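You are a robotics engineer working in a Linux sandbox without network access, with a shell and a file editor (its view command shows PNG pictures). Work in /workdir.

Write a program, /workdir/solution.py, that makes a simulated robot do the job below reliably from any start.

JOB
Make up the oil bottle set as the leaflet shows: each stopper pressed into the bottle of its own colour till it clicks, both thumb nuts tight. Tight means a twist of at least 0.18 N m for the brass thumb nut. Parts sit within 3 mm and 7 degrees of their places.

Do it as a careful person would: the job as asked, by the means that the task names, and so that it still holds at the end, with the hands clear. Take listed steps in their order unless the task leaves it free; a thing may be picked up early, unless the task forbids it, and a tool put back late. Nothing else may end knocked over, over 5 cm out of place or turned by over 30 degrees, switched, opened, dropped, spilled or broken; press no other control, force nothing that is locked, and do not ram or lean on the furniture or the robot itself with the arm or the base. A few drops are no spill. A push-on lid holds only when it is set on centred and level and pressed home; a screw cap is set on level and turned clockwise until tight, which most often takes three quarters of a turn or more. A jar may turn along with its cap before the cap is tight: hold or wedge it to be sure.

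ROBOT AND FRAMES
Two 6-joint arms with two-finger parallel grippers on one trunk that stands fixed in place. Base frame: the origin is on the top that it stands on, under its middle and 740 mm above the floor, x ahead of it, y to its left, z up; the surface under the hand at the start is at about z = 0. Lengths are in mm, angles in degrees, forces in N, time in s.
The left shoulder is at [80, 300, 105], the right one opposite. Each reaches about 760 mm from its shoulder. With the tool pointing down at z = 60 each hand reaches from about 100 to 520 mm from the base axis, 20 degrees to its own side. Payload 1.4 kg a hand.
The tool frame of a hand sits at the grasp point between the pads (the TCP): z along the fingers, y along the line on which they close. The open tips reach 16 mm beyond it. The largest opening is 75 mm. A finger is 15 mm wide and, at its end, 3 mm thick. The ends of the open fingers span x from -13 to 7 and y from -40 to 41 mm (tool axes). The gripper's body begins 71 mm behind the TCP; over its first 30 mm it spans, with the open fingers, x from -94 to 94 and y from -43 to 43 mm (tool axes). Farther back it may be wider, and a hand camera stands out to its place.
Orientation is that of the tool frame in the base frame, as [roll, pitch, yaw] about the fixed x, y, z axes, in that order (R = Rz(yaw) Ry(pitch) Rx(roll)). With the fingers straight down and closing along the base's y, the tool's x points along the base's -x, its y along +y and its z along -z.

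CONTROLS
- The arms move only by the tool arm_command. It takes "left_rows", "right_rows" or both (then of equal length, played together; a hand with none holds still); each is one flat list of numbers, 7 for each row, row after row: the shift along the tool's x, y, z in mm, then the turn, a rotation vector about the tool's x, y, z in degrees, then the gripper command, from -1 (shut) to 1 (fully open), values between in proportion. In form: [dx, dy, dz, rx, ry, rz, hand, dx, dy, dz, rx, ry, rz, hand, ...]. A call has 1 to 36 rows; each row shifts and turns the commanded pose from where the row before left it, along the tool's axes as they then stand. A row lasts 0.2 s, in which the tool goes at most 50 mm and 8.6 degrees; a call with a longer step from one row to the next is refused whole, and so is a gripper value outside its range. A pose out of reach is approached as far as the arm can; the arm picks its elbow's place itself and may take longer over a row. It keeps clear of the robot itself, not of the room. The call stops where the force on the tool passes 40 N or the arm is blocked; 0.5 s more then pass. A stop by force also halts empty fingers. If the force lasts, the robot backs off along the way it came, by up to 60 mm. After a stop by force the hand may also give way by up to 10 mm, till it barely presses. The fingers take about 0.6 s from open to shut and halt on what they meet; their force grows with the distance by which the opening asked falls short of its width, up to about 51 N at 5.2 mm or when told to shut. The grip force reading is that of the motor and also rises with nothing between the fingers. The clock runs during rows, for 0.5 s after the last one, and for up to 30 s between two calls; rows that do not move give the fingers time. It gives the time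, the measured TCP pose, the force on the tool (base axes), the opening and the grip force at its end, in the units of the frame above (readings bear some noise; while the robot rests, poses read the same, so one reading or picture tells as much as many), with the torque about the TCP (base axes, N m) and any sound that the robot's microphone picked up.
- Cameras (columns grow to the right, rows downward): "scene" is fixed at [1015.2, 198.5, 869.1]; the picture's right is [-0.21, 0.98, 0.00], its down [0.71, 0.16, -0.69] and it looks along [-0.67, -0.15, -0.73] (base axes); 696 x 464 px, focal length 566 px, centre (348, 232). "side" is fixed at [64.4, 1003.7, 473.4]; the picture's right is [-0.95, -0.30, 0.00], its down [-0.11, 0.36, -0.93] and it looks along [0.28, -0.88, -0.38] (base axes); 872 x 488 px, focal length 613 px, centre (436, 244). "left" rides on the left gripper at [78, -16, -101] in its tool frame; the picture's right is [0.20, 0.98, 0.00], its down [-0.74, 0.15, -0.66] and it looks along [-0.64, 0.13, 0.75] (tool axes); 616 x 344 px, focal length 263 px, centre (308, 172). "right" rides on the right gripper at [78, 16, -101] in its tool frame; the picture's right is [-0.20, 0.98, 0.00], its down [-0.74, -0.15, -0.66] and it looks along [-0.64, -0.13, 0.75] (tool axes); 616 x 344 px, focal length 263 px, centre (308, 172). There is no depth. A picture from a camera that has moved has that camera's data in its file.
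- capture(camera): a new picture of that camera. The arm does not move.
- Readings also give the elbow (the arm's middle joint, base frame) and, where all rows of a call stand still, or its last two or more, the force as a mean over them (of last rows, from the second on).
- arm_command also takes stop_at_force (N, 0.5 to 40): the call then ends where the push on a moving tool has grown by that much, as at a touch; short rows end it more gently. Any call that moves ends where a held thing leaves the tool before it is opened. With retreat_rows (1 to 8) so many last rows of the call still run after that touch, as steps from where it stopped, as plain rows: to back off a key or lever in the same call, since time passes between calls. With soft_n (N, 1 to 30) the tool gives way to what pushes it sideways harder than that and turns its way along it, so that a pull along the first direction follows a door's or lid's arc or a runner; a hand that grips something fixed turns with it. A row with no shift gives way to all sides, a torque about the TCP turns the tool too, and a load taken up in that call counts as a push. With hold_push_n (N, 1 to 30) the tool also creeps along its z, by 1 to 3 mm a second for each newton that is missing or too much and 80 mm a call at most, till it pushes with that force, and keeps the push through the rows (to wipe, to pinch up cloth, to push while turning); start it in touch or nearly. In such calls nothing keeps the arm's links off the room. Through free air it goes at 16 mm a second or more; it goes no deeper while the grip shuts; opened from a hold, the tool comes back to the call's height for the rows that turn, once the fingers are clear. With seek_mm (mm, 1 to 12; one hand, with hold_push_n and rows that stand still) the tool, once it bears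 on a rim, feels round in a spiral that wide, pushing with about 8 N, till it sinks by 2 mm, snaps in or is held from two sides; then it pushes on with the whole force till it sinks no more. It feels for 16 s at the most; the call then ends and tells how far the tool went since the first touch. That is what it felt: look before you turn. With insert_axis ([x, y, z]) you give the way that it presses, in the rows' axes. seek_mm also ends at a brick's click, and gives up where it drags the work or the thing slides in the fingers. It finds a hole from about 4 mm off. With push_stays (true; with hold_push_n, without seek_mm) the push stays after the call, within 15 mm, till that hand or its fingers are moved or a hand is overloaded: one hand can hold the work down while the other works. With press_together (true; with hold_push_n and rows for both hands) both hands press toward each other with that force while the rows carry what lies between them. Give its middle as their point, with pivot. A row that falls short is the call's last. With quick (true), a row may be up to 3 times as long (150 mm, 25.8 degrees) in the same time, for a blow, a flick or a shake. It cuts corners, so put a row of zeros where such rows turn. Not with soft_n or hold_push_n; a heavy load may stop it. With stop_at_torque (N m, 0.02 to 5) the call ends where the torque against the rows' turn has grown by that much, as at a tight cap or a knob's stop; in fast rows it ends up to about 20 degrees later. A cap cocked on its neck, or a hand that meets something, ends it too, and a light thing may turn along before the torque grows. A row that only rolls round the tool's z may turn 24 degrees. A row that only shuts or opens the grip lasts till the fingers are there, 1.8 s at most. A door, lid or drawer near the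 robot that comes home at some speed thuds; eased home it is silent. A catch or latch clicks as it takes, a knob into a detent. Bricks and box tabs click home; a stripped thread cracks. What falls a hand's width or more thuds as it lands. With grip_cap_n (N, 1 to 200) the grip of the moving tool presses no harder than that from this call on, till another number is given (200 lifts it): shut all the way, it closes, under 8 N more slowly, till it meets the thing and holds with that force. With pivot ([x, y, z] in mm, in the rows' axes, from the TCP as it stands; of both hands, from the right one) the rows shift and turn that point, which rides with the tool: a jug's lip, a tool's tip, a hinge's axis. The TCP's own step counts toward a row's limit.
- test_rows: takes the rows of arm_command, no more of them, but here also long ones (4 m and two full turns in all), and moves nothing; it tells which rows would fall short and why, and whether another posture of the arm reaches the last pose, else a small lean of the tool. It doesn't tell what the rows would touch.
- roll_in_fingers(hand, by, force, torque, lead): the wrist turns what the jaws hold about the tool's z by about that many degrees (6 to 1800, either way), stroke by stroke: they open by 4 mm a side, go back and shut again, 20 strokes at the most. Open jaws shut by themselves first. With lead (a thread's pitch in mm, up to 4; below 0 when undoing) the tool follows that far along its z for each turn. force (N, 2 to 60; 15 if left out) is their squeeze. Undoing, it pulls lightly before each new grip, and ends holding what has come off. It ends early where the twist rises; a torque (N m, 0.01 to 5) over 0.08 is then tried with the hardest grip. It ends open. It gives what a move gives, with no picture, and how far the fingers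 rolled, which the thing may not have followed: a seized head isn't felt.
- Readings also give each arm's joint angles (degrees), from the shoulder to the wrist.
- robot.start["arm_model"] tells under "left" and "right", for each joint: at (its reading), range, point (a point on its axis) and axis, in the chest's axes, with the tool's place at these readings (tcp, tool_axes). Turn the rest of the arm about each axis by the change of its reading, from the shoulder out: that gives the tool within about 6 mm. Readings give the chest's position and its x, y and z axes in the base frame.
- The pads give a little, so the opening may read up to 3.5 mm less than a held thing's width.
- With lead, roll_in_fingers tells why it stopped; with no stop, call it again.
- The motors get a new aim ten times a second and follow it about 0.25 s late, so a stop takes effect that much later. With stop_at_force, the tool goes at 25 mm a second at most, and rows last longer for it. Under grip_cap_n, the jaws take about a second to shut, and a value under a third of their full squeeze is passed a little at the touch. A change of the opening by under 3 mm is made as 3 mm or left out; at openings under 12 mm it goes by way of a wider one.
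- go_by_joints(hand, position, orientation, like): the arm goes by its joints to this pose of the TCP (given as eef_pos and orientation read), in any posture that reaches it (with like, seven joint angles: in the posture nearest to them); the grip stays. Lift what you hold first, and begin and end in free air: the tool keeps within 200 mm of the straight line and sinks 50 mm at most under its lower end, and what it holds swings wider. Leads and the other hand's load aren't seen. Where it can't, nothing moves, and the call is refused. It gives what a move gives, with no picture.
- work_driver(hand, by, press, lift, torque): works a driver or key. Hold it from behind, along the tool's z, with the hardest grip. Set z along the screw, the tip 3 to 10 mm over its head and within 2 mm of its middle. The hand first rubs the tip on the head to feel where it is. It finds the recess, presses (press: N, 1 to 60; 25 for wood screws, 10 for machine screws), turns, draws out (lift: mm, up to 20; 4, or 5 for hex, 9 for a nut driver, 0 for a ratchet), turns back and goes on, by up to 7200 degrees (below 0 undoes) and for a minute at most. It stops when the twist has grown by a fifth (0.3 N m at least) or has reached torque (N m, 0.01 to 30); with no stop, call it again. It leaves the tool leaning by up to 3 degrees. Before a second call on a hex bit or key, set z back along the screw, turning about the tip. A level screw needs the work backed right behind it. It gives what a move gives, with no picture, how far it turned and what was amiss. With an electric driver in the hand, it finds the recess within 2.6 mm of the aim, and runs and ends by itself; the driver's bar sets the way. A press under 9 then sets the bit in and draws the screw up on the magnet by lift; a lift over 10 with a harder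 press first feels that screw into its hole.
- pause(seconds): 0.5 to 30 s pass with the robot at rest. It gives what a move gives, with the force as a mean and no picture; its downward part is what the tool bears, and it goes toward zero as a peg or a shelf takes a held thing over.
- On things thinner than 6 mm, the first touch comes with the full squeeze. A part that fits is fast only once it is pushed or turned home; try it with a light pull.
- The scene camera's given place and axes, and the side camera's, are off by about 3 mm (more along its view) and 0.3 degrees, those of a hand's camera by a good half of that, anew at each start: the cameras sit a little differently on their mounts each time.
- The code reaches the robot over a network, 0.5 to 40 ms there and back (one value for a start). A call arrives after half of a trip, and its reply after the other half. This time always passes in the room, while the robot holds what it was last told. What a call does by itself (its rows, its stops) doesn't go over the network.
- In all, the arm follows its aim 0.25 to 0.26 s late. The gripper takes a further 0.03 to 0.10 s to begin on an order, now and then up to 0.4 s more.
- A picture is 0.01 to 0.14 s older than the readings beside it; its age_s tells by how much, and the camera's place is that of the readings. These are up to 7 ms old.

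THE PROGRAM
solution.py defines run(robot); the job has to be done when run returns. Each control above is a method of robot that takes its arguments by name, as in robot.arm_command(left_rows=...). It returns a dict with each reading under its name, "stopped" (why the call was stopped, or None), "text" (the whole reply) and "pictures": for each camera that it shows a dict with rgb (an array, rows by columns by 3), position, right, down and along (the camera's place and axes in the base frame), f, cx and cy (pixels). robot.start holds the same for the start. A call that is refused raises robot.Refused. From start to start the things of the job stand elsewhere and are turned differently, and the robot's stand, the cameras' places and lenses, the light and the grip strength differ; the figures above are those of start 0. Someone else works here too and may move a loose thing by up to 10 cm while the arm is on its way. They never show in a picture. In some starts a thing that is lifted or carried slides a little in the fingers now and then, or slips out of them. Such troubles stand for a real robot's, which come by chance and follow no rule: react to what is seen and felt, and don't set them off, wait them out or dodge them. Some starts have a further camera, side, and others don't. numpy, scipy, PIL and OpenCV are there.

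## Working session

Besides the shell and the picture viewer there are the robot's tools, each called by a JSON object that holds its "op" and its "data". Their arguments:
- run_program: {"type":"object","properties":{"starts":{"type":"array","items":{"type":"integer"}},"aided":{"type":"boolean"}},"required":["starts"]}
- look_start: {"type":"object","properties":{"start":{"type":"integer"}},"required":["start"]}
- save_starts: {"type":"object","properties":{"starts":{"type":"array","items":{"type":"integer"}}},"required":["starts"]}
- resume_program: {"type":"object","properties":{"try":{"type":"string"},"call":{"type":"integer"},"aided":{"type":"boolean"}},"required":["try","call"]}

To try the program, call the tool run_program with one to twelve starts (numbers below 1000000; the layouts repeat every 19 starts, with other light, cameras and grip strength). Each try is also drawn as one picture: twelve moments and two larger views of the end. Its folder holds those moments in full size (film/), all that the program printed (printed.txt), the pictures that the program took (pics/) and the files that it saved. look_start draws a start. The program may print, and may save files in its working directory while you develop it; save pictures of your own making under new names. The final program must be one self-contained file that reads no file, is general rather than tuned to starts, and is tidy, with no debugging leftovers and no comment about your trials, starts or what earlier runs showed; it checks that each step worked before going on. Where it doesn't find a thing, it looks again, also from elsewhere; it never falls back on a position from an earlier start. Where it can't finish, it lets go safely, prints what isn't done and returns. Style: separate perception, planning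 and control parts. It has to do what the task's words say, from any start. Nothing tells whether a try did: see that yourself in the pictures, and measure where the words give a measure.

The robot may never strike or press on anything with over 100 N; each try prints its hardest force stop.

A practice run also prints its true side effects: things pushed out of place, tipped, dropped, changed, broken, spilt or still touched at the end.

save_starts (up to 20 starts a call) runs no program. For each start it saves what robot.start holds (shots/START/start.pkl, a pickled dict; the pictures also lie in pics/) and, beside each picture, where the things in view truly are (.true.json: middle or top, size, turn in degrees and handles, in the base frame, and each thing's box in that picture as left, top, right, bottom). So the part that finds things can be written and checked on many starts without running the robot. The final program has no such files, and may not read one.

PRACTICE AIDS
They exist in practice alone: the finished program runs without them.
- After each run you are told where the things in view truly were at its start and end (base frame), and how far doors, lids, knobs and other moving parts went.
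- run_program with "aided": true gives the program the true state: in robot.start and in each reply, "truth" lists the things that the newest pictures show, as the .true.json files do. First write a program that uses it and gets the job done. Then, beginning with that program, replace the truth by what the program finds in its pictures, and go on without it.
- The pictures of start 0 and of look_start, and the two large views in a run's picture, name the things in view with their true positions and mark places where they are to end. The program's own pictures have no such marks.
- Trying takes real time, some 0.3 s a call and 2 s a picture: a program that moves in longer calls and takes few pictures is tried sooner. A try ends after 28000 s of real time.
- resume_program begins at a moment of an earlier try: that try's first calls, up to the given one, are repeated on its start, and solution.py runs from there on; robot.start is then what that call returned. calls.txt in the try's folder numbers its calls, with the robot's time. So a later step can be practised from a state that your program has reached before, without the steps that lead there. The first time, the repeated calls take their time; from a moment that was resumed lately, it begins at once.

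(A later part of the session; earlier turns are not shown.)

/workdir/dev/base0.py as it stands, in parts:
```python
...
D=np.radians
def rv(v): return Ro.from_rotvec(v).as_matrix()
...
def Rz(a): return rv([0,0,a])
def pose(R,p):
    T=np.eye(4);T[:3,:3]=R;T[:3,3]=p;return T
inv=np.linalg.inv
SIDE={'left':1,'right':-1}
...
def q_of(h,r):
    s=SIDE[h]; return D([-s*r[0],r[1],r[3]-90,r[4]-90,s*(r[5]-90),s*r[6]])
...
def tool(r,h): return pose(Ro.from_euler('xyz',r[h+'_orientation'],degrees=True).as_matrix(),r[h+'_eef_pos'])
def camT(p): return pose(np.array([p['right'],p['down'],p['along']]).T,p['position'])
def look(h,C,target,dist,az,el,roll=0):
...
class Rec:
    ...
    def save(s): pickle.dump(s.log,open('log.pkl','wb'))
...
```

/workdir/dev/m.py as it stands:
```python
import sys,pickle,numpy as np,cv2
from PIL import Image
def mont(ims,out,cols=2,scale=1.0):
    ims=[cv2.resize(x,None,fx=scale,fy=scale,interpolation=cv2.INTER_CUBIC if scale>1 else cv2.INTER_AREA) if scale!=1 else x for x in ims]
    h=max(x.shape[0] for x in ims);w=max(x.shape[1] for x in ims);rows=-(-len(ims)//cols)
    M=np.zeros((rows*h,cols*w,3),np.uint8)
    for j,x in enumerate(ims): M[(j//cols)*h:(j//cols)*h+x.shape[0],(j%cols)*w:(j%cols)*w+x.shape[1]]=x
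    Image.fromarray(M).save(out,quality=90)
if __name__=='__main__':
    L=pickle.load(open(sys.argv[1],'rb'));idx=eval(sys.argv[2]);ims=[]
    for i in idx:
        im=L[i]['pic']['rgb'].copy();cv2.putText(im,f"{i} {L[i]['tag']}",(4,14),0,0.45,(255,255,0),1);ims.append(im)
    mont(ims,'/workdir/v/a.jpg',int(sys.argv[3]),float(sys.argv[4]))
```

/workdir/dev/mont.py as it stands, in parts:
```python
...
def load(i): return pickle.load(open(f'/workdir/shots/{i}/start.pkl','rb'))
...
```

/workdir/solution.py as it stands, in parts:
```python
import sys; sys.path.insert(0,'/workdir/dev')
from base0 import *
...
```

{"op": "run_program", "data": {"starts": [4,5,2], "aided": true}}

```text
start 4: the program ran to its end; ended at 108 s after 196 calls; force stops 0; side effects: none; picture: runs/005_start4/film.png
truly, at the start (base frame, mm): oak caddy middle [320.0, 42.0, 105.0], turned 2.0 degrees; pale divider middle [231.0, 315.0, 34.0], turned -90.0 degrees; dark divider middle [279.0, 315.0, 34.0], turned -90.0 degrees; oak handle middle [437.0, 343.0, 29.0], turned -93.0 degrees; green oil bottle middle [131.0, 131.0, 64.0], turned 2.0 degrees; cork drip collar middle [558.0, -93.0, 6.0], turned -20.0 degrees; black oil bottle middle [235.0, -381.0, 64.0], turned -9.0 degrees; cork drip collar middle [43.0, -162.0, 6.0], turned -132.0 degrees; white oil bottle middle [498.0, -293.0, 64.0], turned -111.0 degrees; cork drip collar middle [361.0, -294.0, 6.0], turned 175.0 degrees; blue oil bottle middle [487.0, 18.0, 64.0], turned -61.0 degrees; cork drip collar middle [261.0, -111.0, 6.0], turned -177.0 degrees; brass thumb nut middle [206.0, 198.0, 8.0], turned -56.0 degrees; brass thumb nut middle [263.0, 519.0, 8.0], turned 14.0 degrees; green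 stopper middle [456.0, 202.0, 14.0], turned 171.0 degrees; black stopper middle [518.0, 393.0, 14.0], turned 3.0 degrees
truly, at the end (base frame, mm): oak caddy middle [320.0, 42.0, 105.0], turned 2.0 degrees; pale divider middle [231.0, 315.0, 34.0], turned -90.0 degrees; dark divider middle [279.0, 315.0, 34.0], turned -90.0 degrees; oak handle middle [437.0, 343.0, 29.0], turned -93.0 degrees; green oil bottle middle [131.0, 131.0, 64.0], turned 2.0 degrees; cork drip collar middle [558.0, -93.0, 6.0], turned -20.0 degrees; black oil bottle middle [235.0, -381.0, 64.0], turned -9.0 degrees; cork drip collar middle [43.0, -162.0, 6.0], turned -132.0 degrees; white oil bottle middle [498.0, -293.0, 64.0], turned -111.0 degrees; cork drip collar middle [361.0, -294.0, 6.0], turned 175.0 degrees; blue oil bottle middle [487.0, 18.0, 64.0], turned -61.0 degrees; cork drip collar middle [261.0, -111.0, 6.0], turned -177.0 degrees; brass thumb nut middle [206.0, 198.0, 8.0], turned -56.0 degrees; brass thumb nut middle [263.0, 519.0, 8.0], turned 14.0 degrees; green stopper middle [456.0, 202.0, 14.0], turned 171.0 degrees; black stopper middle [518.0, 393.0, 14.0], turned 3.0 degrees

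start 5: the program ran to its end; ended at 108 s after 196 calls; force stops 0; side effects: none; picture: runs/005_start5/film.png
truly, at the start (base frame, mm): oak caddy middle [308.0, 50.0, 105.0], turned -91.0 degrees; pale divider middle [300.0, 248.0, 34.0], turned -92.0 degrees; dark divider middle [348.0, 246.0, 34.0], turned -92.0 degrees; oak handle middle [495.0, 280.0, 29.0], turned -90.0 degrees; green oil bottle middle [159.0, 89.0, 64.0], turned 11.0 degrees; cork drip collar middle [560.0, 55.0, 6.0], turned -155.0 degrees; black oil bottle middle [122.0, -127.0, 64.0], turned -27.0 degrees; cork drip collar middle [450.0, -315.0, 6.0], turned -20.0 degrees; white oil bottle middle [448.0, -110.0, 64.0], turned 109.0 degrees; cork drip collar middle [362.0, -137.0, 6.0], turned -76.0 degrees; blue oil bottle middle [438.0, -239.0, 64.0], turned -170.0 degrees; cork drip collar middle [310.0, -277.0, 6.0], turned 139.0 degrees; brass thumb nut middle [523.0, 424.0, 8.0], turned 71.0 degrees; brass thumb nut middle [193.0, 195.0, 8.0], turned -66.0 degrees; green stopper middle [160.0, 364.0, 13.0], turned 76.0 degrees; black stopper middle [346.0, 362.0, 14.0], turned -39.0 degrees
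truly, at the end (base frame, mm): oak caddy middle [308.0, 50.0, 105.0], turned -91.0 degrees; pale divider middle [300.0, 248.0, 34.0], turned -92.0 degrees; dark divider middle [348.0, 246.0, 34.0], turned -92.0 degrees; oak handle middle [495.0, 280.0, 29.0], turned -90.0 degrees; green oil bottle middle [159.0, 89.0, 64.0], turned 11.0 degrees; cork drip collar middle [560.0, 55.0, 6.0], turned -155.0 degrees; black oil bottle middle [122.0, -127.0, 64.0], turned -27.0 degrees; cork drip collar middle [450.0, -315.0, 6.0], turned -20.0 degrees; white oil bottle middle [448.0, -110.0, 64.0], turned 109.0 degrees; cork drip collar middle [362.0, -137.0, 6.0], turned -76.0 degrees; blue oil bottle middle [438.0, -239.0, 64.0], turned -170.0 degrees; cork drip collar middle [310.0, -277.0, 6.0], turned 139.0 degrees; brass thumb nut middle [523.0, 424.0, 8.0], turned 71.0 degrees; brass thumb nut middle [193.0, 195.0, 8.0], turned -66.0 degrees; green stopper middle [160.0, 364.0, 13.0], turned 76.0 degrees; black stopper middle [346.0, 362.0, 14.0], turned -39.0 degrees

start 2: the program ran to its end; ended at 106 s after 196 calls; force stops 0; side effects: none; picture: runs/005_start2/film.png
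truly, at the start (base frame, mm): oak caddy middle [248.0, 31.0, 105.0], turned 39.0 degrees; pale divider middle [296.0, 264.0, 34.0], turned -83.0 degrees; dark divider middle [343.0, 271.0, 34.0], turned -83.0 degrees; oak handle middle [493.0, 302.0, 29.0], turned -87.0 degrees; green oil bottle middle [204.0, -403.0, 64.0], turned 43.0 degrees; cork drip collar middle [414.0, 21.0, 6.0], turned -6.0 degrees; black oil bottle middle [522.0, -309.0, 64.0], turned 13.0 degrees; cork drip collar middle [460.0, -474.0, 6.0], turned -110.0 degrees; white oil bottle middle [519.0, -159.0, 64.0], turned 132.0 degrees; cork drip collar middle [324.0, -186.0, 6.0], turned 84.0 degrees; blue oil bottle middle [416.0, -143.0, 64.0], turned 30.0 degrees; cork drip collar middle [81.0, -64.0, 6.0], turned -173.0 degrees; brass thumb nut middle [231.0, 275.0, 8.0], turned 94.0 degrees; brass thumb nut middle [190.0, 215.0, 8.0], turned -27.0 degrees; green stopper middle [507.0, 85.0, 13.0], turned 156.0 degrees; black stopper middle [437.0, 119.0, 14.0], turned -123.0 degrees
truly, at the end (base frame, mm): oak caddy middle [248.0, 31.0, 105.0], turned 39.0 degrees; pale divider middle [296.0, 264.0, 34.0], turned -83.0 degrees; dark divider middle [343.0, 271.0, 34.0], turned -83.0 degrees; oak handle middle [493.0, 302.0, 29.0], turned -87.0 degrees; green oil bottle middle [204.0, -403.0, 64.0], turned 43.0 degrees; cork drip collar middle [414.0, 21.0, 6.0], turned -6.0 degrees; black oil bottle middle [522.0, -309.0, 64.0], turned 13.0 degrees; cork drip collar middle [460.0, -474.0, 6.0], turned -110.0 degrees; white oil bottle middle [519.0, -159.0, 64.0], turned 132.0 degrees; cork drip collar middle [324.0, -186.0, 6.0], turned 84.0 degrees; blue oil bottle middle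 [416.0, -143.0, 64.0], turned 30.0 degrees; cork drip collar middle [81.0, -64.0, 6.0], turned -173.0 degrees; brass thumb nut middle [231.0, 275.0, 8.0], turned 94.0 degrees; brass thumb nut middle [190.0, 215.0, 8.0], turned -27.0 degrees; green stopper middle [507.0, 85.0, 13.0], turned 156.0 degrees; black stopper middle [437.0, 119.0, 14.0], turned -123.0 degrees
```

```bash
cd /workdir; ls -la --time-style=full-iso runs/005_start*/solution.py runs/005_start*/log.pkl | cut -c25-; python3 - <<'E'
import sys; sys.path.insert(0,'/workdir/dev')
from base0 import *
from m import mont
L=pickle.load(open('runs/005_start4/log.pkl','rb'))
c=np.array([320,42,60.]);o=[]
for i,e in enumerate(L):
    if e['tag']=='view':
        d=e['pic']['position']-c;o.append((np.linalg.norm(d),i,round(np.degrees(np.arcsin(d[2]/np.linalg.norm(d))))))
o.sort();print([(round(a),b,c) for a,b,c in o[:16]])
ims=[]
for _,i,_ in o[:6]:
    im=L[i]['pic']['rgb'].copy();cv2.putText(im,str(i),(4,14),0,0.45,(255,255,0),1);ims.append(im)
mont(ims,'v/a.jpg',2,1.3)
E
```

```text
 80349283 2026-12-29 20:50:26.103110220 +0000 runs/005_start2/log.pkl
     1211 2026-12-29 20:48:24.995399972 +0000 runs/005_start2/solution.py
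 80349079 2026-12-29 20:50:18.447109854 +0000 runs/005_start4/log.pkl
     1211 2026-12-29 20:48:25.841341783 +0000 runs/005_start4/solution.py
 80349206 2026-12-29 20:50:20.715109962 +0000 runs/005_start5/log.pkl
     1211 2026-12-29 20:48:25.407593226 +0000 runs/005_start5/solution.py
[(325, 64, 29), (328, 35, 28), (334, 78, 40), (336, 29, 30), (336, 81, 29), (336, 83, 26), (337, 9, 27), (337, 45, 29), (342, 79, 38), (343, 20, 35), (344, 68, 24), (348, 104, 38), (348, 22, 37), (349, 19, 32), (349, 63, 34), (351, 103, 39)]
```

View /workdir/v/a.jpg

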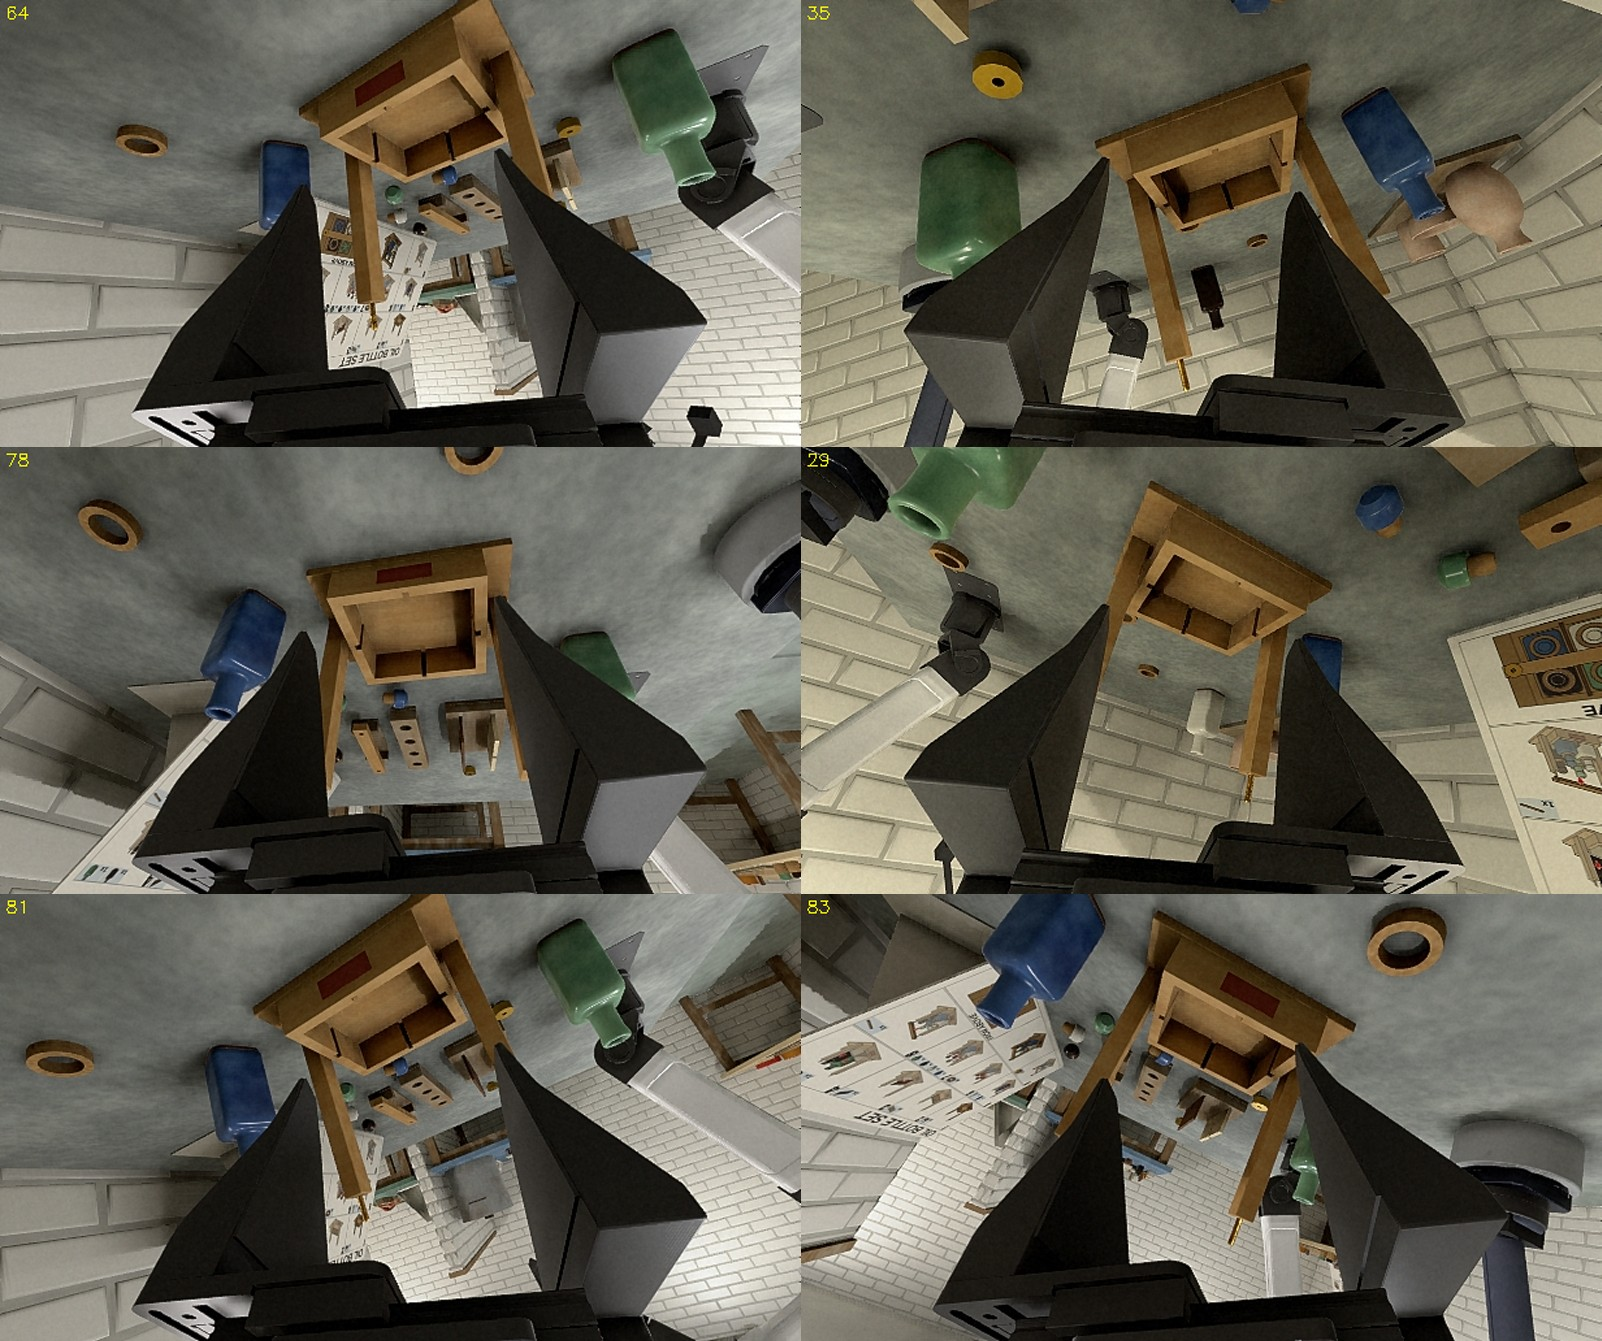

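```bash
cd /workdir; cat > dev/boxpose.py <<'E'
import sys; sys.path.insert(0,'/workdir/dev')
from base0 import *
from scipy.optimize import least_squares
a=np.linspace(0,2*np.pi,32,endpoint=False)
def ring(r,z): return np.c_[r*np.cos(a),r*np.sin(a),z+0*a]
def rsq(h,r,z): return np.c_[(h-r)*np.sign(np.cos(a+.01))+r*np.cos(a),(h-r)*np.sign(np.sin(a+.01))+r*np.sin(a),z+0*a]
def bx(sx,sy,z0,z1,cx=0): return np.array([[cx+i*sx/2,j*sy/2,z] for i in(-1,1) for j in(-1,1) for z in(z0,z1)])
SH={'collar':np.vstack([ring(19.5,0),ring(19.5,11)]),'nut':np.vstack([ring(13,0),ring(13,16)]),
 'bottle':np.vstack([rsq(23,6,0),rsq(25,8,3),rsq(25,8,85),ring(11.5,128)]),
 'caddy':np.vstack([bx(188,136,0,7),bx(136,136,0,45),bx(18,22,0,185,82),bx(18,22,0,185,-82),bx(5,5,0,209,82),bx(5,5,0,209,-82)]),
 'handle':bx(192,22,23,35),'divider':bx(123,5,12,62)}
def solve(e):
    p=e['pic'];T=camT(p);obs=[]
    for t in e['truth']:
        k=t['name'].split()[-1]
        if 'box' in t and k in SH and t['tilt']==0:
            obs.append((SH[k]@Rz(D(t['yaw'])).T+[*t['centre'][:2],0],np.array(t['box'],float)))
    H,W=p['rgb'].shape[:2]
    def res(x,sc=None):
        Ti=inv(T@pose(rv(x[:3]),x[3:]));r=[]
        for P,b in obs:
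            X=P@Ti[:3,:3].T+Ti[:3,3];uv=X[:,:2]/np.maximum(X[:,2:],20)*p['f']+[p['cx'],p['cy']]
            m=np.r_[uv.min(0),uv.max(0)]
            ok=(m[0]>-5)&(m[1]>-5)&(m[2]<W+5)&(m[3]<H+5) if sc else True
            r+=list((m-b)*ok*((b>0)&(b!=W)&(b!=H)))
        return np.r_[r,x[:3]*10,x[3:]/20]
    x=np.zeros(6)
    for s in (10,3,1,.7): sol=least_squares(res,x,loss='cauchy',f_scale=s,x_scale=[.01]*3+[3]*3);x=sol.x
    r=res(x)[:-6];n=((np.abs(r)<1.5)&(r!=0)).sum()
    return T@pose(rv(x[:3]),x[3:]),n,len(r)
if __name__=='__main__':
  for st in (4,5,2):
    L=pickle.load(open(f'runs/005_start{st}/log.pkl','rb'));out=[]
    for i,e in enumerate(L):
        if e['tag']!='view': continue
        Tc,n,m=solve(e);h=e['cam'];Tt=tool(e['read'],h);C=inv(Tt)@camT(e['pic']);dT=inv(Tt)@Tc@inv(C)
        q=q_of(h,e['read'][h+'_joint angles']);out.append(dict(i=i,h=h,q=q,Tc=Tc,Tt=Tt,C=C,n=n,cmd=e['cmd']))
        if st==4 and i%3==0: print(i,h,n,m,np.degrees(q).round(),np.degrees(Ro.from_matrix(dT[:3,:3]).as_rotvec()).round(1),dT[:3,3].round(1))
    pickle.dump(out,open(f'dev/bp{st}.pkl','wb'))
E
python3 dev/boxpose.py
```

```text
9 left 0 0 [ -9. -17.  20. -16. -30. -80.] [-0. -0. -0.] [0. 0. 0.]
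12 left 0 0 [-32. -34.  13.  -8.  -4. -85.] [-0.  0. -0.] [0. 0. 0.]
15 left 0 0 [-58. -48.  30. -19.  21. -78.] [0. 0. 0.] [0. 0. 0.]
21 left 0 0 [  -8.  -23.   17.  -13.  -22. -107.] [ 0. -0.  0.] [-0.  0.  0.]
24 left 0 0 [-14.  -6.  -1.  -6. -22. -99.] [ 0.  0. -0.] [ 0.  0. -0.]
27 left 0 0 [ -0. -18.  22.  -8. -40. -35.] [0. 0. 0.] [0. 0. 0.]
30 left 0 0 [ -1. -18.  11.  -7. -25. -88.] [-0. -0. -0.] [ 0.  0. -0.]
36 left 0 0 [-37. -43.  28. -15.  -6. -32.] [-0. -0. -0.] [ 0.  0. -0.]
39 left 0 0 [-46. -21.   7. -10.   5. -48.] [0. 0. 0.] [0. 0. 0.]
42 left 0 0 [-61. -28.  16.  -9.  19. -72.] [-0. -0.  0.] [ 0.  0. -0.]
45 left 0 0 [ -1. -11.  20.  -6. -46. -40.] [-0. -0.  0.] [0. 0. 0.]
51 left 0 0 [-44. -40.  20. -11.   5. -53.] [-0.  0. -0.] [0. 0. 0.]
63 right 0 0 [ 40.  -8.   8. -16.  11.  47.] [-0. -0. -0.] [0. 0. 0.]
66 right 0 0 [ 25. -19.   4.  -8.  20.  72.] [-0. -0.  0.] [0. 0. 0.]
69 right 0 0 [ -14.  -30.   32.  -14.   68. -100.] [-0. -0.  0.] [ 0.  0. -0.]
72 right 0 0 [ 38. -23.  14. -18.  17.  14.] [ 0. -0.  0.] [ 0.  0. -0.]
78 right 0 0 [39.  7. -8. -8.  7. 54.] [-0.  0.  0.] [0. 0. 0.]
81 right 0 0 [ 25.  -4.   8. -18.  32.  46.] [ 0. -0. -0.] [ 0.  0. -0.]
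84 right 0 0 [ 28. -24.  22. -26.  31.  -3.] [-0.  0. -0.] [-0.  0.  0.]
87 right 0 0 [ 34.  -2.  -5. -16.   7. 109.] [ 0. -0. -0.] [0. 0. 0.]
93 right 0 0 [ 48. -25.  17. -18.  -0.  64.] [ 0. -0.  0.] [ 0.  0. -0.]
96 right 0 0 [ 34. -32.  21. -22.  18.  23.] [ 0. -0. -0.] [0. 0. 0.]
99 right 0 0 [ 28. -24.  27. -31.  18.  48.] [-0.  0.  0.] [-0.  0.  0.]
102 right 0 0 [ 12. -24.  22. -17.  44.   1.] [-0.  0. -0.] [0. 0. 0.]
```

```bash
cd /workdir; mkdir -p src; cat > src/a_head.py <<'E'
"""Makes up the oil bottle set."""
import itertools

import cv2
import numpy as np
from scipy.spatial import ConvexHull
from scipy.spatial.transform import Rotation

# ======================================================================
# Geometry
# ======================================================================
RAD = np.pi / 180
UP = np.array([0.0, 0.0, 1.0])


def unit(v):
    v = np.asarray(v, float)
    return v / np.maximum(np.linalg.norm(v, axis=-1, keepdims=True), 1e-12)


def dot(a, b):
    return (a * b).sum(-1)


def rot(vector):
    return Rotation.from_rotvec(np.array(vector, float)).as_matrix()


def rotvec(matrix):
    return Rotation.from_matrix(matrix).as_rotvec()


def frame(rotation=None, place=(0, 0, 0)):
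    """A 4 x 4 pose (or a stack of them)."""
    rotation = np.eye(3) if rotation is None else rotation
    place = np.asarray(place, float)
    pose = np.zeros(np.broadcast_shapes(rotation.shape[:-2], place.shape[:-1]) + (4, 4))
    pose[..., :3, :3] = rotation
    pose[..., :3, 3] = place
    pose[..., 3, 3] = 1
    return pose


def shift(x=0.0, y=0.0, z=0.0):
    return frame(None, (x, y, z))


def turn(axis, angle):
    """The pose of a turn about coordinate axis 0, 1 or 2."""
    return frame(rot(np.multiply.outer(angle, np.eye(3)[axis])))


def inverse(pose):
    back = np.swapaxes(pose[..., :3, :3], -1, -2)
    return frame(back, -(back @ pose[..., :3, 3:])[..., 0])


def carry(pose, points):
    """Points taken from a pose's own axes into those of its parent."""
    points = np.asarray(points, float)
    if points.ndim == 1:
        return pose[..., :3, :3] @ points + pose[..., :3, 3]
    return points @ np.swapaxes(pose[..., :3, :3], -1, -2) + pose[..., None, :3, 3]


def nudged(pose, step):
    """The pose after a step (turn, shift) given in its own axes."""
    return pose @ frame(rot(step[:3]), step[3:])


def step_between(first, second):
    """The step (turn, shift) in the first pose's axes that leads to the second."""
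    change = inverse(first) @ second
    return np.concatenate([rotvec(change[..., :3, :3]), change[..., :3, 3]], -1)


def yaw_of(pose):
    return np.arctan2(pose[1, 0], pose[0, 0])


def wrapped(angle, period=2 * np.pi):
    return (angle + period / 2) % period - period / 2
E
cat > src/b_shapes.py <<'E'
# ======================================================================
# Shapes of the parts
# ======================================================================
class Solid:
    """A convex piece of a shape."""

    def __init__(self, points):
        self.points = np.asarray(points, float)
        planes = ConvexHull(self.points).equations
        self.planes = planes[np.unique(planes.round(4), axis=0, return_index=True)[1]]
        self.middle = (self.points.min(0) + self.points.max(0)) / 2
        self.radius = np.linalg.norm(self.points - self.middle, axis=1).max()

    def depth(self, points):
        """About the distance of points from the surface, below zero inside."""
        return (points @ self.planes[:, :3].T + self.planes[:, 3]).max(-1)

    def hides(self, points, eye, grow):
        """Which points the piece, grown by so many mm, hides from the eye."""
        sight = eye - points
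        part = np.clip(dot(self.middle - points, sight) / dot(sight, sight), 0, 1)
        miss = points + part[:, None] * sight - self.middle
        hidden = dot(miss, miss) < (self.radius + abs(grow)) ** 2
        if hidden.any():
            start = points[hidden] @ self.planes[:, :3].T + self.planes[:, 3] - grow
            rate = sight[hidden] @ self.planes[:, :3].T
            cross = -start / np.where(np.abs(rate) < 1e-9, 1e-9, rate)
            enter = np.where(rate <= -1e-9, cross, 0).max(1)
            leave = np.where(rate > -1e-9, cross, 1).min(1)
            hidden[hidden] = np.maximum(enter, 0) < np.minimum(leave, 1)
        return hidden


def corners(low, high):
    return np.array(list(itertools.product(*zip(low, high))), float)


def circle(count):
    angle = (np.arange(count) + 0.5) * 2 * np.pi / count
    return np.stack([np.cos(angle), np.sin(angle), 0 * angle], 1)


class Shape:
    """Solids, sharp edges and smooth skins of a thing, in its own axes.

    An edge sample is a row of point, tangent, the normals of its two faces and
    its paint.  A skin is a grid of points with their normals."""

    def __init__(self):
        self.solids, self.skins = [], []
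        self.edges = np.zeros((0, 13))

    def _edge(self, points, tangent, first, second, paint):
        rows = np.broadcast_arrays(points, tangent, first, second)
        rows = np.hstack([*rows, np.full((len(points), 1), PAINTS.index(paint))])
        self.edges = np.vstack([self.edges, rows])

    def boxes(self, boxes, paint, spacing=3.0):
        """Adds boxes (low corner, high corner) as one piece, without seams."""
        solids = [Solid(corners(*box)) for box in boxes]
        self.solids += solids
        axes = np.eye(3)
        for box, along, sides in itertools.product(boxes, range(3), np.ndindex(2, 2)):
            low, high = np.sort(np.array(box, float), axis=0)
            count = max(1, int((high - low)[along] / spacing))
            points = np.zeros((count, 3))
            points[:, along] = low[along] + (np.arange(count) + 0.5) * (high - low)[along] / count
            normals = []
            for axis, side in zip(((along + 1) % 3, (along + 2) % 3), sides):
                points[:, axis] = (low, high)[side][axis]
                normals.append(axes[axis] * (2 * side - 1))
            filled = [np.min([s.depth(points + 0.2 * (a * normals[0] + b * normals[1]))
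                              for s in solids], 0) < 0 for a, b in ((1, -1), (-1, 1), (1, 1))]
            self._edge(points[~np.any(filled, 0)], axes[along], *normals, paint)
            for k in (0, 1):
                hollow = filled[k] & filled[2] & ~filled[1 - k]
                self._edge(points[hollow], axes[along], -normals[k], normals[1 - k], "crease")
        return self

    def rim(self, radius, z, first, second, paint, at=(0, 0, 0), square=0.0):
        """Adds a round edge between two faces with normals (outward, up)."""
        out = circle(4 * int(np.clip(radius * 0.8, 4, 14)))
        points = np.add(at, radius * out + square * np.sign(out) + z * UP)
        faces = [out * a + UP * b for a, b in (first, second)]
        self._edge(points, np.cross(UP, out), *faces, paint)
        return self

    def turned(self, profile, paint, at=(0, 0, 0)):
        """Adds a turned body.  Its profile runs up the outside in rows of radius, height
        and, where the section is a rounded square, half the length of its flats."""
        rows = np.array([(*row, 0)[:3] for row in profile], float)
        run = np.diff(rows, axis=0)
        normal = unit(np.stack([run[:, 1], -run[:, 0] - run[:, 2]], 1))
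        sharp = dot(normal[:-1], normal[1:]) < np.cos(40 * RAD)
        for k in np.flatnonzero(sharp):
            convex = normal[k, 0] * normal[k + 1, 1] > normal[k, 1] * normal[k + 1, 0]
            self.rim(*rows[k + 1, :2], normal[k], normal[k + 1], paint if convex else "crease",
                     at, rows[k + 1, 2])
        out = circle(48)
        for piece in np.split(np.arange(len(run)), np.flatnonzero(sharp) + 1):
            levels = []
            for k in piece:
                count = max(2, int(np.hypot(*run[k, :2]) / 2.0))
                levels += [rows[k] + run[k] * (n + 0.5) / count for n in range(count)]
            radius, z, square = np.array(levels).T[:, :, None, None]
            if np.ptp(z) > 1 and radius.max() > 0 and run[piece, 1].sum() > 0:
                grid = np.add(at, radius * out + square * np.sign(out) + z * UP)
                rise = np.gradient(grid, axis=0)
                self.skins.append((grid, unit(np.cross(np.cross(UP, out), rise)),
                                   PAINTS.index(paint)))
        return self

    def plug(self, profile, at=(0, 0, 0)):
        """Adds the convex solid round a turned profile."""
        out = circle(16)
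        self.solids.append(Solid(np.vstack([
            np.add(at, row[0] * out + row[1] * UP + (*row, 0)[2] * np.sign(out))
            for row in profile])))
        return self

    def tube(self, inner, outer, low, high):
        out = circle(12)
        for pair in zip(out, np.roll(out, 1, 0)):
            self.solids.append(Solid([r * o + z * UP for o in pair for r in (inner * 1.03, outer)
                                      for z in (low, high)]))
        return self

    def outline(self, eye):
        """The edges that face an eye: points, the normals of the planes through them and the
        eye (pointing off the thing), their paints, and whether each lies on the silhouette."""
        points, tangent, first, second = (self.edges[:, k:k + 3] for k in (0, 3, 6, 9))
        paint = self.edges[:, 12].astype(int)
        sight = unit(eye - points)
        facing = np.stack([dot(first, sight), dot(second, sight)])
        hollow = paint == PAINTS.index("crease")
        seen = np.where(hollow, facing.min(0) > 0.15, facing.max(0) > 0.02)
        seen &= (facing.min(0) < 0.02) | (facing.min(0) > 0.12)
        across = np.cross(tangent, sight)
        seen &= dot(across, across) > 0.04
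        across = unit(across) * np.where(dot(across, first + second) < 0, -1, 1)[:, None]
        found = [(points[seen], across[seen], paint[seen], (facing.min(0) < 0.02)[seen])]
        for grid, normal, colour in self.skins:
            lean = dot(normal, eye - grid)
            for axis in (0, 1):
                here = np.nonzero(lean * np.roll(lean, -1, axis) < 0)
                if axis == 0:
                    here = tuple(index[here[0] < len(lean) - 1] for index in here)
                beside = list(here)
                beside[axis] = (here[axis] + 1) % lean.shape[axis]
                beside = tuple(beside)
                part = (lean[here] / (lean[here] - lean[beside]))[:, None]
                found.append((grid[here] + part * (grid[beside] - grid[here]),
                              unit(normal[here] + part * (normal[beside] - normal[here])),
                              np.full(len(part), colour), np.ones(len(part), bool)))
        return [np.concatenate(column) for column in zip(*found)]


PAINTS = ("crease", "wood", "brass", "pale", "dark", "green", "blue", "black", "white", "label")
E
cat > dev/shapes1.py <<'E'
def mirrored(low,high,axes=(0,1)):
    out=[]
    for s in itertools.product(*[(1,-1) if k in axes else (1,) for k in range(3)]):
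        out.append((np.multiply(low,s),np.multiply(high,s)))
    return out
def caddy_shape(F=8,W=45,I=56,G=62,O=68,gx=2.5,gy=3.5,p0=73,p1=91,pw=11,H=185,BX=94,BY=68):
    b=[((-BX,-BY,0),(BX,BY,F))]
    b+=mirrored((gx,I,F),(O,O,W))+mirrored((-gx,G,F),(gx,O,W),(1,))+mirrored((I,gy,F),(O,I,W))+mirrored((G,-gy,F),(O,gy,W),(0,))+mirrored((p0,-pw,F),(p1,pw,H),(0,))
    s=Shape().boxes(b,'wood')
    for x in (-1,1):
        at=(x*(p0+p1)/2,0,0);pr=[(2.8,H),(2.8,209),(0,209)]
        s.turned(pr,'brass',at).plug(pr[:2],at)
    return s
E
cat > dev/lib.py <<'E'
import glob
for _f in sorted(glob.glob('/workdir/src/[ab]_*.py'))+['/workdir/dev/shapes1.py']: exec(compile(open(_f).read(),_f,'exec'))
E
python3 - <<'E'
import sys; sys.path.insert(0,'/workdir/dev')
from base0 import *
from m import mont
# finger silhouettes: pixels that stay dark over many views
ims=[]
for st in (4,5):
  L=pickle.load(open(f'runs/005_start{st}/log.pkl','rb'))
  for h in SIDE:
    A=np.array([e['pic']['rgb'] for e in L if e['cam']==h and e['tag']=='view'])
    m=np.clip(A.mean(0)*1.8,0,255).astype(np.uint8);ims.append(m)
    e=[e for e in L if e['cam']==h][0];C=inv(tool(e['read'],h))@camT(e['pic']);print(st,h,e['pic']['f'],C[:3].round(3).tolist())
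    print([e['read'][h+'_opening'] for e in L if e['cam']==h and e['tag']=='grip'])
  if st==4: g=[np.clip(e['pic']['rgb']*1.8,0,255).astype(np.uint8) for e in L if e['cam']=='left' and e['tag']=='grip']
mont(ims[:2]+[g[3],g[5]],'v/a.jpg',2,1.3)
E
```

```text
4 left 263.4 [[0.203, -0.739, -0.643, 77.741], [0.979, 0.152, 0.134, -16.668], [-0.001, -0.657, 0.754, -101.341]]
[74.9, 60.2, 45.1, 30.1, 15.0, 0.0, 74.9]
4 right 263.4 [[-0.204, -0.738, -0.643, 77.058], [0.979, -0.153, -0.134, 15.609], [0.0, -0.657, 0.754, -101.142]]
[74.9, 60.2, 45.1, 30.1, 15.0, 0.0, 74.6]
5 left 263.4 [[0.204, -0.737, -0.644, 78.065], [0.979, 0.155, 0.133, -15.985], [0.001, -0.658, 0.753, -101.743]]
[75.0, 60.0, 45.0, 30.0, 15.0, 0.0, 75.0]
5 right 263.4 [[-0.203, -0.737, -0.645, 77.688], [0.979, -0.153, -0.132, 15.836], [-0.001, -0.658, 0.753, -101.697]]
[75.0, 60.0, 45.0, 30.0, 15.0, 0.0, 75.0]
```

View /workdir/v/a.jpg

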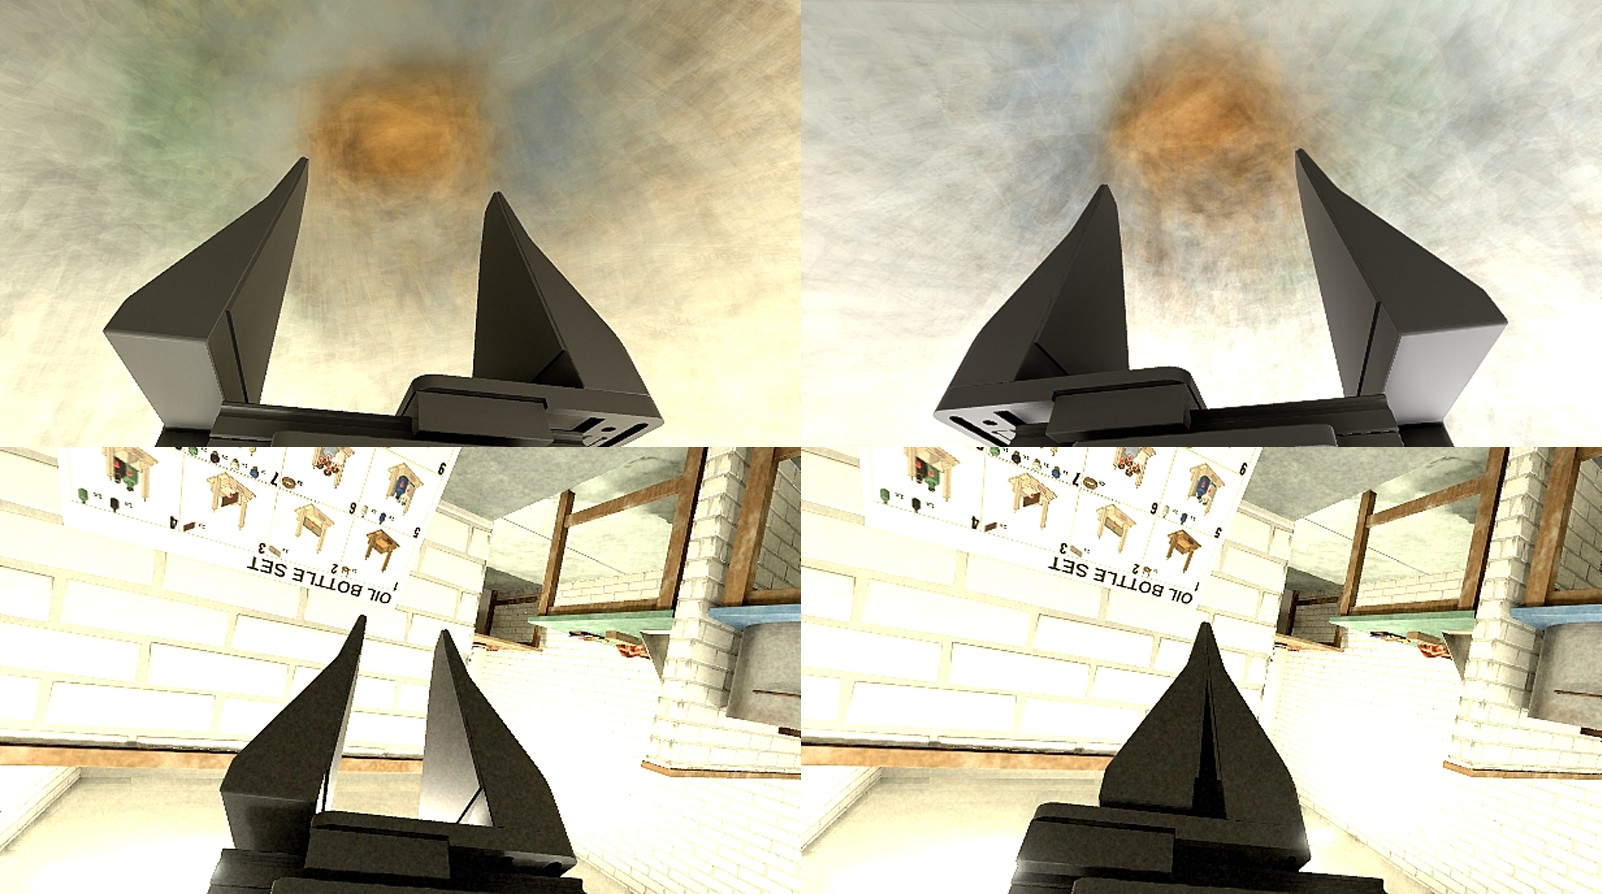

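```bash
cd /workdir; cat > dev/g3.py <<'E'
import sys; sys.path.insert(0,'/workdir/dev')
from base0 import *
from m import mont
def rect(img,C,f,ax,fix,val,rng,zr=(-90,30),S=5):
    T=inv(C)
    u=np.arange(rng[0],rng[1],1/S);z=np.arange(zr[0],zr[1],1/S);U,Z=np.meshgrid(u,z)
    X=np.zeros(U.shape+(3,));X[...,ax]=U;X[...,2]=Z;X[...,fix]=val
    X=X@T[:3,:3].T+T[:3,3];uv=(X[...,:2]/X[...,2:]*f+[307.5,171.5]).astype(np.float32)
    im=cv2.remap(img,uv[...,0],uv[...,1],cv2.INTER_CUBIC)
    for a in range(-200,200,10):
        x=int((a-rng[0])*S);cv2.line(im,(x,0),(x,2000),(255,255,0) if a else (255,0,0),1) if a%20==0 else None;cv2.putText(im,str(a),(x+1,10),0,0.35,(255,0,0))
        y=int((a-zr[0])*S);cv2.line(im,(0,y),(2000,y),(255,255,0) if a else (255,0,0),1) if a%20==0 else None;cv2.putText(im,str(a),(1,y),0,0.35,(255,0,0))
    return im
L=pickle.load(open(f'runs/005_start4/log.pkl','rb'));h='left'
A=np.array([e['pic']['rgb'] for e in L if e['cam']==h and e['tag']=='view']);m=(255*(A.mean(0)/255)**.5).astype(np.uint8)
e=[e for e in L if e['cam']==h][0];C=inv(tool(e['read'],h))@camT(e['pic'])
from PIL import Image
Image.fromarray(np.hstack([rect(m,C,263.4,1,0,7,(-75,75)),rect(m,C,263.4,0,1,37.5,(-110,20))])).save('v/a.jpg',quality=90)
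E
python3 dev/g3.py
```

```text
(no output)
```

View /workdir/v/a.jpg

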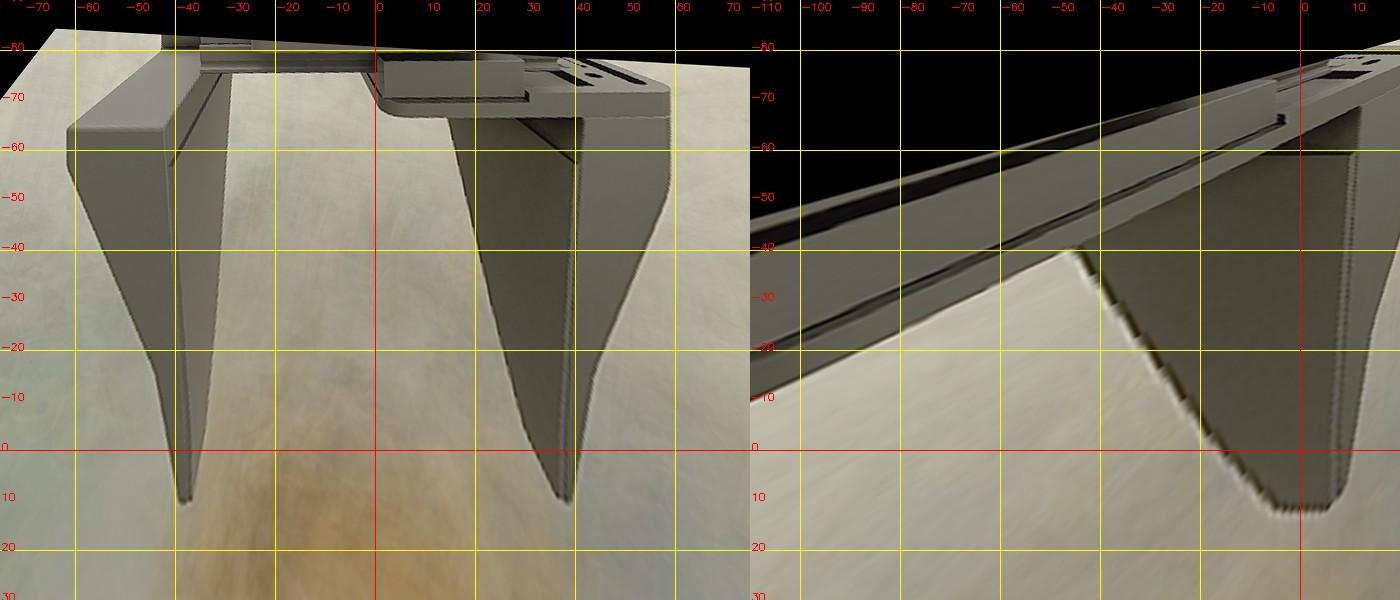

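```bash
cd /workdir; cat > dev/fit1.py <<'E'
import sys; sys.path.insert(0,'/workdir/dev')
from base0 import *
from lib import *
from m import mont
def hand_solids(w):
    S=[]
    for s in(-1,1):
        P=[(x,s*(w/2+y),z) for x,y0,y1,z in [(7,0,2.5,12),(-5,0,2.5,12),(7,1,6,-16),(-30,1,6,-16),(7,3,23,-54),(-62,3,23,-54),(7,3,23,-72),(-62,3,23,-72)] for y in(y0,y1)]
        S.append(Solid(P))
    S.append(Solid(corners((-90,w/2-38,-80),(7,w/2+23,-66))));S.append(Solid(corners((-90,-w/2-23,-80),(7,-w/2+38,-66))));S.append(Solid(corners((-90,-44,-90),(7,44,-75))))
    return S
class Pic:
    def __init__(s,e):
        p=e['pic'];s.rgb=p['rgb'];s.f=p['f'];s.c=np.array([p['cx']-.5,p['cy']-.5]);s.pose=camT(p);U,_,V=np.linalg.svd(s.pose[:3,:3]);s.pose[:3,:3]=U@V;s.pose0=s.pose.copy()
        x=s.rgb.astype(np.float32);s.x=x
        s.ch=np.dstack([x.mean(2),(x[...,0]-x[...,2])*.7,(x[...,1]-(x[...,0]+x[...,2])/2)*1.0])
        b=cv2.GaussianBlur(x,(0,0),.8);s.wood=np.clip(((b[...,0]-b[...,2])/(b.sum(2)+20)-.13)/.08,0,1)*(b[...,0]>b[...,1])
        s.h=e['cam'];s.block=[]
        if s.h in SIDE:
            s.C=inv(tool(e['read'],s.h))@s.pose;s.block=hand_solids(e['read'][s.h+'_opening'])
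    def proj(s,X): return X[:,:2]/X[:,2:]*s.f+s.c
def visible(pic,things,k,pose=None):
    shape,T=things[k];cam=pic.pose if pose is None else pose
    Tco=inv(cam)@T;eye=inv(Tco)[:3,3];P,m,paint,sil=shape.outline(eye)
    X=carry(Tco,P);ok=X[:,2]>30;uv=pic.proj(np.where(ok[:,None],X,1));H,W=pic.rgb.shape[:2]
    ok&=(uv[:,0]>4)&(uv[:,0]<W-5)&(uv[:,1]>4)&(uv[:,1]<H-5)
    P,m,paint,sil=P[ok],m[ok],paint[ok],sil[ok];hid=np.zeros(len(P),bool)
    for j,(sh,Tj) in enumerate(things):
        A=inv(Tj)@T;Q=carry(A,P);ey=carry(A,eye)
        if j==k: Q=Q+unit(ey-Q)*1.5
        for so in sh.solids: hid|=so.hides(Q,ey,-.5 if j==k else 1.)
    if pic.block:
        Q=carry(pic.C@Tco,P)
        for so in pic.block: hid|=so.hides(Q,pic.C[:3,3],2.5)
    P,m,paint,sil=P[~hid],m[~hid],paint[~hid],sil[~hid]
    X=carry(Tco,P);n=unit((m@Tco[:3,:3].T)[:,:2])
    return dict(P=P,m=m,paint=paint,sil=sil,X=X,uv=pic.proj(X),n=n)
def profile(img,uv,n,reach,step=.5):
    s=np.arange(-reach,reach+.01,step);t=n[:,::-1]*[1,-1];acc=0
    for o in(-1.2,0,1.2):
        g=(uv[:,None]+n[:,None]*s[None,:,None]+t[:,None]*o).astype(np.float32)
        acc=acc+cv2.remap(img,g[...,0],g[...,1],cv2.INTER_LINEAR,borderMode=cv2.BORDER_REPLICATE)
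    return s,acc/3
def edges(pic,v,reach,sigma):
    s,pr=profile(pic.ch,v['uv'],v['n'],reach+1.5)
    g=np.linalg.norm(pr[:,4:]+pr[:,3:-1]-pr[:,1:-3]-pr[:,:-4],axis=2)/2;s=s[2:-2]
    st=g/(pr[:,2:-2,0]*.04+2.5);pk=(g[:,1:-1]>=g[:,:-2])&(g[:,1:-1]>g[:,2:])
    sc=pk*(st[:,1:-1]**2/(st[:,1:-1]**2+4))*np.exp(-s[1:-1]**2/2/sigma**2)*(st[:,1:-1]>.8)
    k=sc.argmax(1)+1;i=np.arange(len(k));a,b,c=g[i,k-1],g[i,k],g[i,k+1]
    d=s[k]+.25*(a-c)/np.minimum(a-2*b+c,-1e-6)
    return np.clip(d,-reach-1,reach+1),(sc.max(1)>0)*st[i,k]**2/(st[i,k]**2+4)
def jac(pic,v):
    X=v['X'];n=v['n'];g=np.c_[n,-dot(n,X[:,:2])/X[:,2]]*pic.f/X[:,2:]
    return np.hstack([np.cross(X,g),g])     # wrt twist of the points in the camera frame
def coarse(pic,v,R=40):
    g=cv2.GaussianBlur(pic.wood,(0,0),1.2);H,W=g.shape;sel=v['sil']&(v['paint']==1);uv,n=v['uv'][sel],v['n'][sel];best=(-1e9,)
    d=np.arange(-R,R+1,2);DX,DY=np.meshgrid(d,d);c=uv.mean(0)
    for ro in D([-6,-3,0,3,6]):
        Q=Rz(ro)[:2,:2];u=(uv-pic.c)@Q.T+pic.c;m=n@Q.T;sc=0
        for sg in(-1,1):
            p=np.round(u+sg*2.5*m).astype(int);sc=sc-sg*g[np.clip(p[:,1,None,None]+DY,0,H-1),np.clip(p[:,0,None,None]+DX,0,W-1)].sum(0)
        k=np.unravel_index(sc.argmax(),sc.shape)
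        if sc[k]>best[0]: best=(sc[k],ro,DX[k],DY[k])
    _,ro,dx,dy=best;c2=(c-pic.c)@Rz(ro)[:2,:2].T;a=unit(np.r_[c2,pic.f]);b=unit(np.r_[c2+[dx,dy],pic.f])
    pic.pose=pic.pose@frame((rot(np.cross(a,b))@Rz(ro)).T)
def fitcam(pic,things,ks,sched):
    for reach in sched:
        V=[visible(pic,things,k) for k in ks];V=[v for v in V if len(v['P'])]
        if not V: return 0,9,np.eye(6)
        v={a:np.concatenate([x[a] for x in V]) for a in V[0]}
        d,w=edges(pic,v,reach,reach*.6);J=jac(pic,v);x=np.zeros(6)
        pri=np.diag(1/np.array([.1]*3+[15]*3)**2);x0=step_between(pic.pose0,pic.pose)
        for it in range(4):
            r=d-J@x;ww=w/(1+(r/(reach*.25))**2)/(reach*.3)**2;Hh=(J.T*ww)@J
            x=np.linalg.solve(Hh+pri,(J.T*ww)@d+pri@x0)
        pic.pose=nudged(pic.pose,-x)
    r=d-J@x;return ((np.abs(r)<1)&(w>0)).mean(),np.median(np.abs(r[w>0])),Hh
def draw(pic,things,S=2,ks=None):
    im=cv2.resize((255*(pic.rgb/255)**.75).astype(np.uint8),None,fx=S,fy=S,interpolation=cv2.INTER_CUBIC)
    for k in ks or range(len(things)):
        for u in visible(pic,things,k)['uv']: cv2.circle(im,tuple(np.round((u+.5)*S-.5).astype(int)),1 if S>2 else 0,(0,255,255),-1)
    return im
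def truthpose(t): return frame(Rz(D(t['yaw'])),[*t['centre'][:2],0])
if __name__=='__main__':
    import time
    L=pickle.load(open('runs/005_start4/log.pkl','rb'));sh=caddy_shape();ims=[]
    for i in (64,35,78,29):
        t=time.time();e=L[i];pic=Pic(e);things=[(sh,truthpose(e['truth'][0]))]
        coarse(pic,visible(pic,things,0));print(fitcam(pic,things,[0],[6,5,4,3,3,2])[:2],np.degrees(step_between(pic.pose0,pic.pose)[:3]),step_between(pic.pose0,pic.pose)[3:],time.time()-t)
        ims.append(draw(pic,things,3)[:780,540:1340])
    mont(ims,'v/a.jpg',2,1)
E
python3 dev/fit1.py
```

```text
(np.float64(0.9179954441913439), np.float64(0.3077131667940821)) [0.27 0.64 1.72] [ 0.32 -0.55  2.25] 0.1420741081237793
(np.float64(0.9391408114558473), np.float64(0.2910972026901534)) [-0.85 -1.6  -3.78] [ -1.61 -11.11   1.41] 0.1455371379852295
(np.float64(0.9305135951661632), np.float64(0.21393871055196212)) [-0.55  0.16  1.69] [ 2.6  -1.74  4.32] 0.1220102310180664
(np.float64(0.9349693251533743), np.float64(0.283343266318861)) [ 1.45 -1.   -3.88] [ 2.42 -3.82 -1.31] 0.14313387870788574
```

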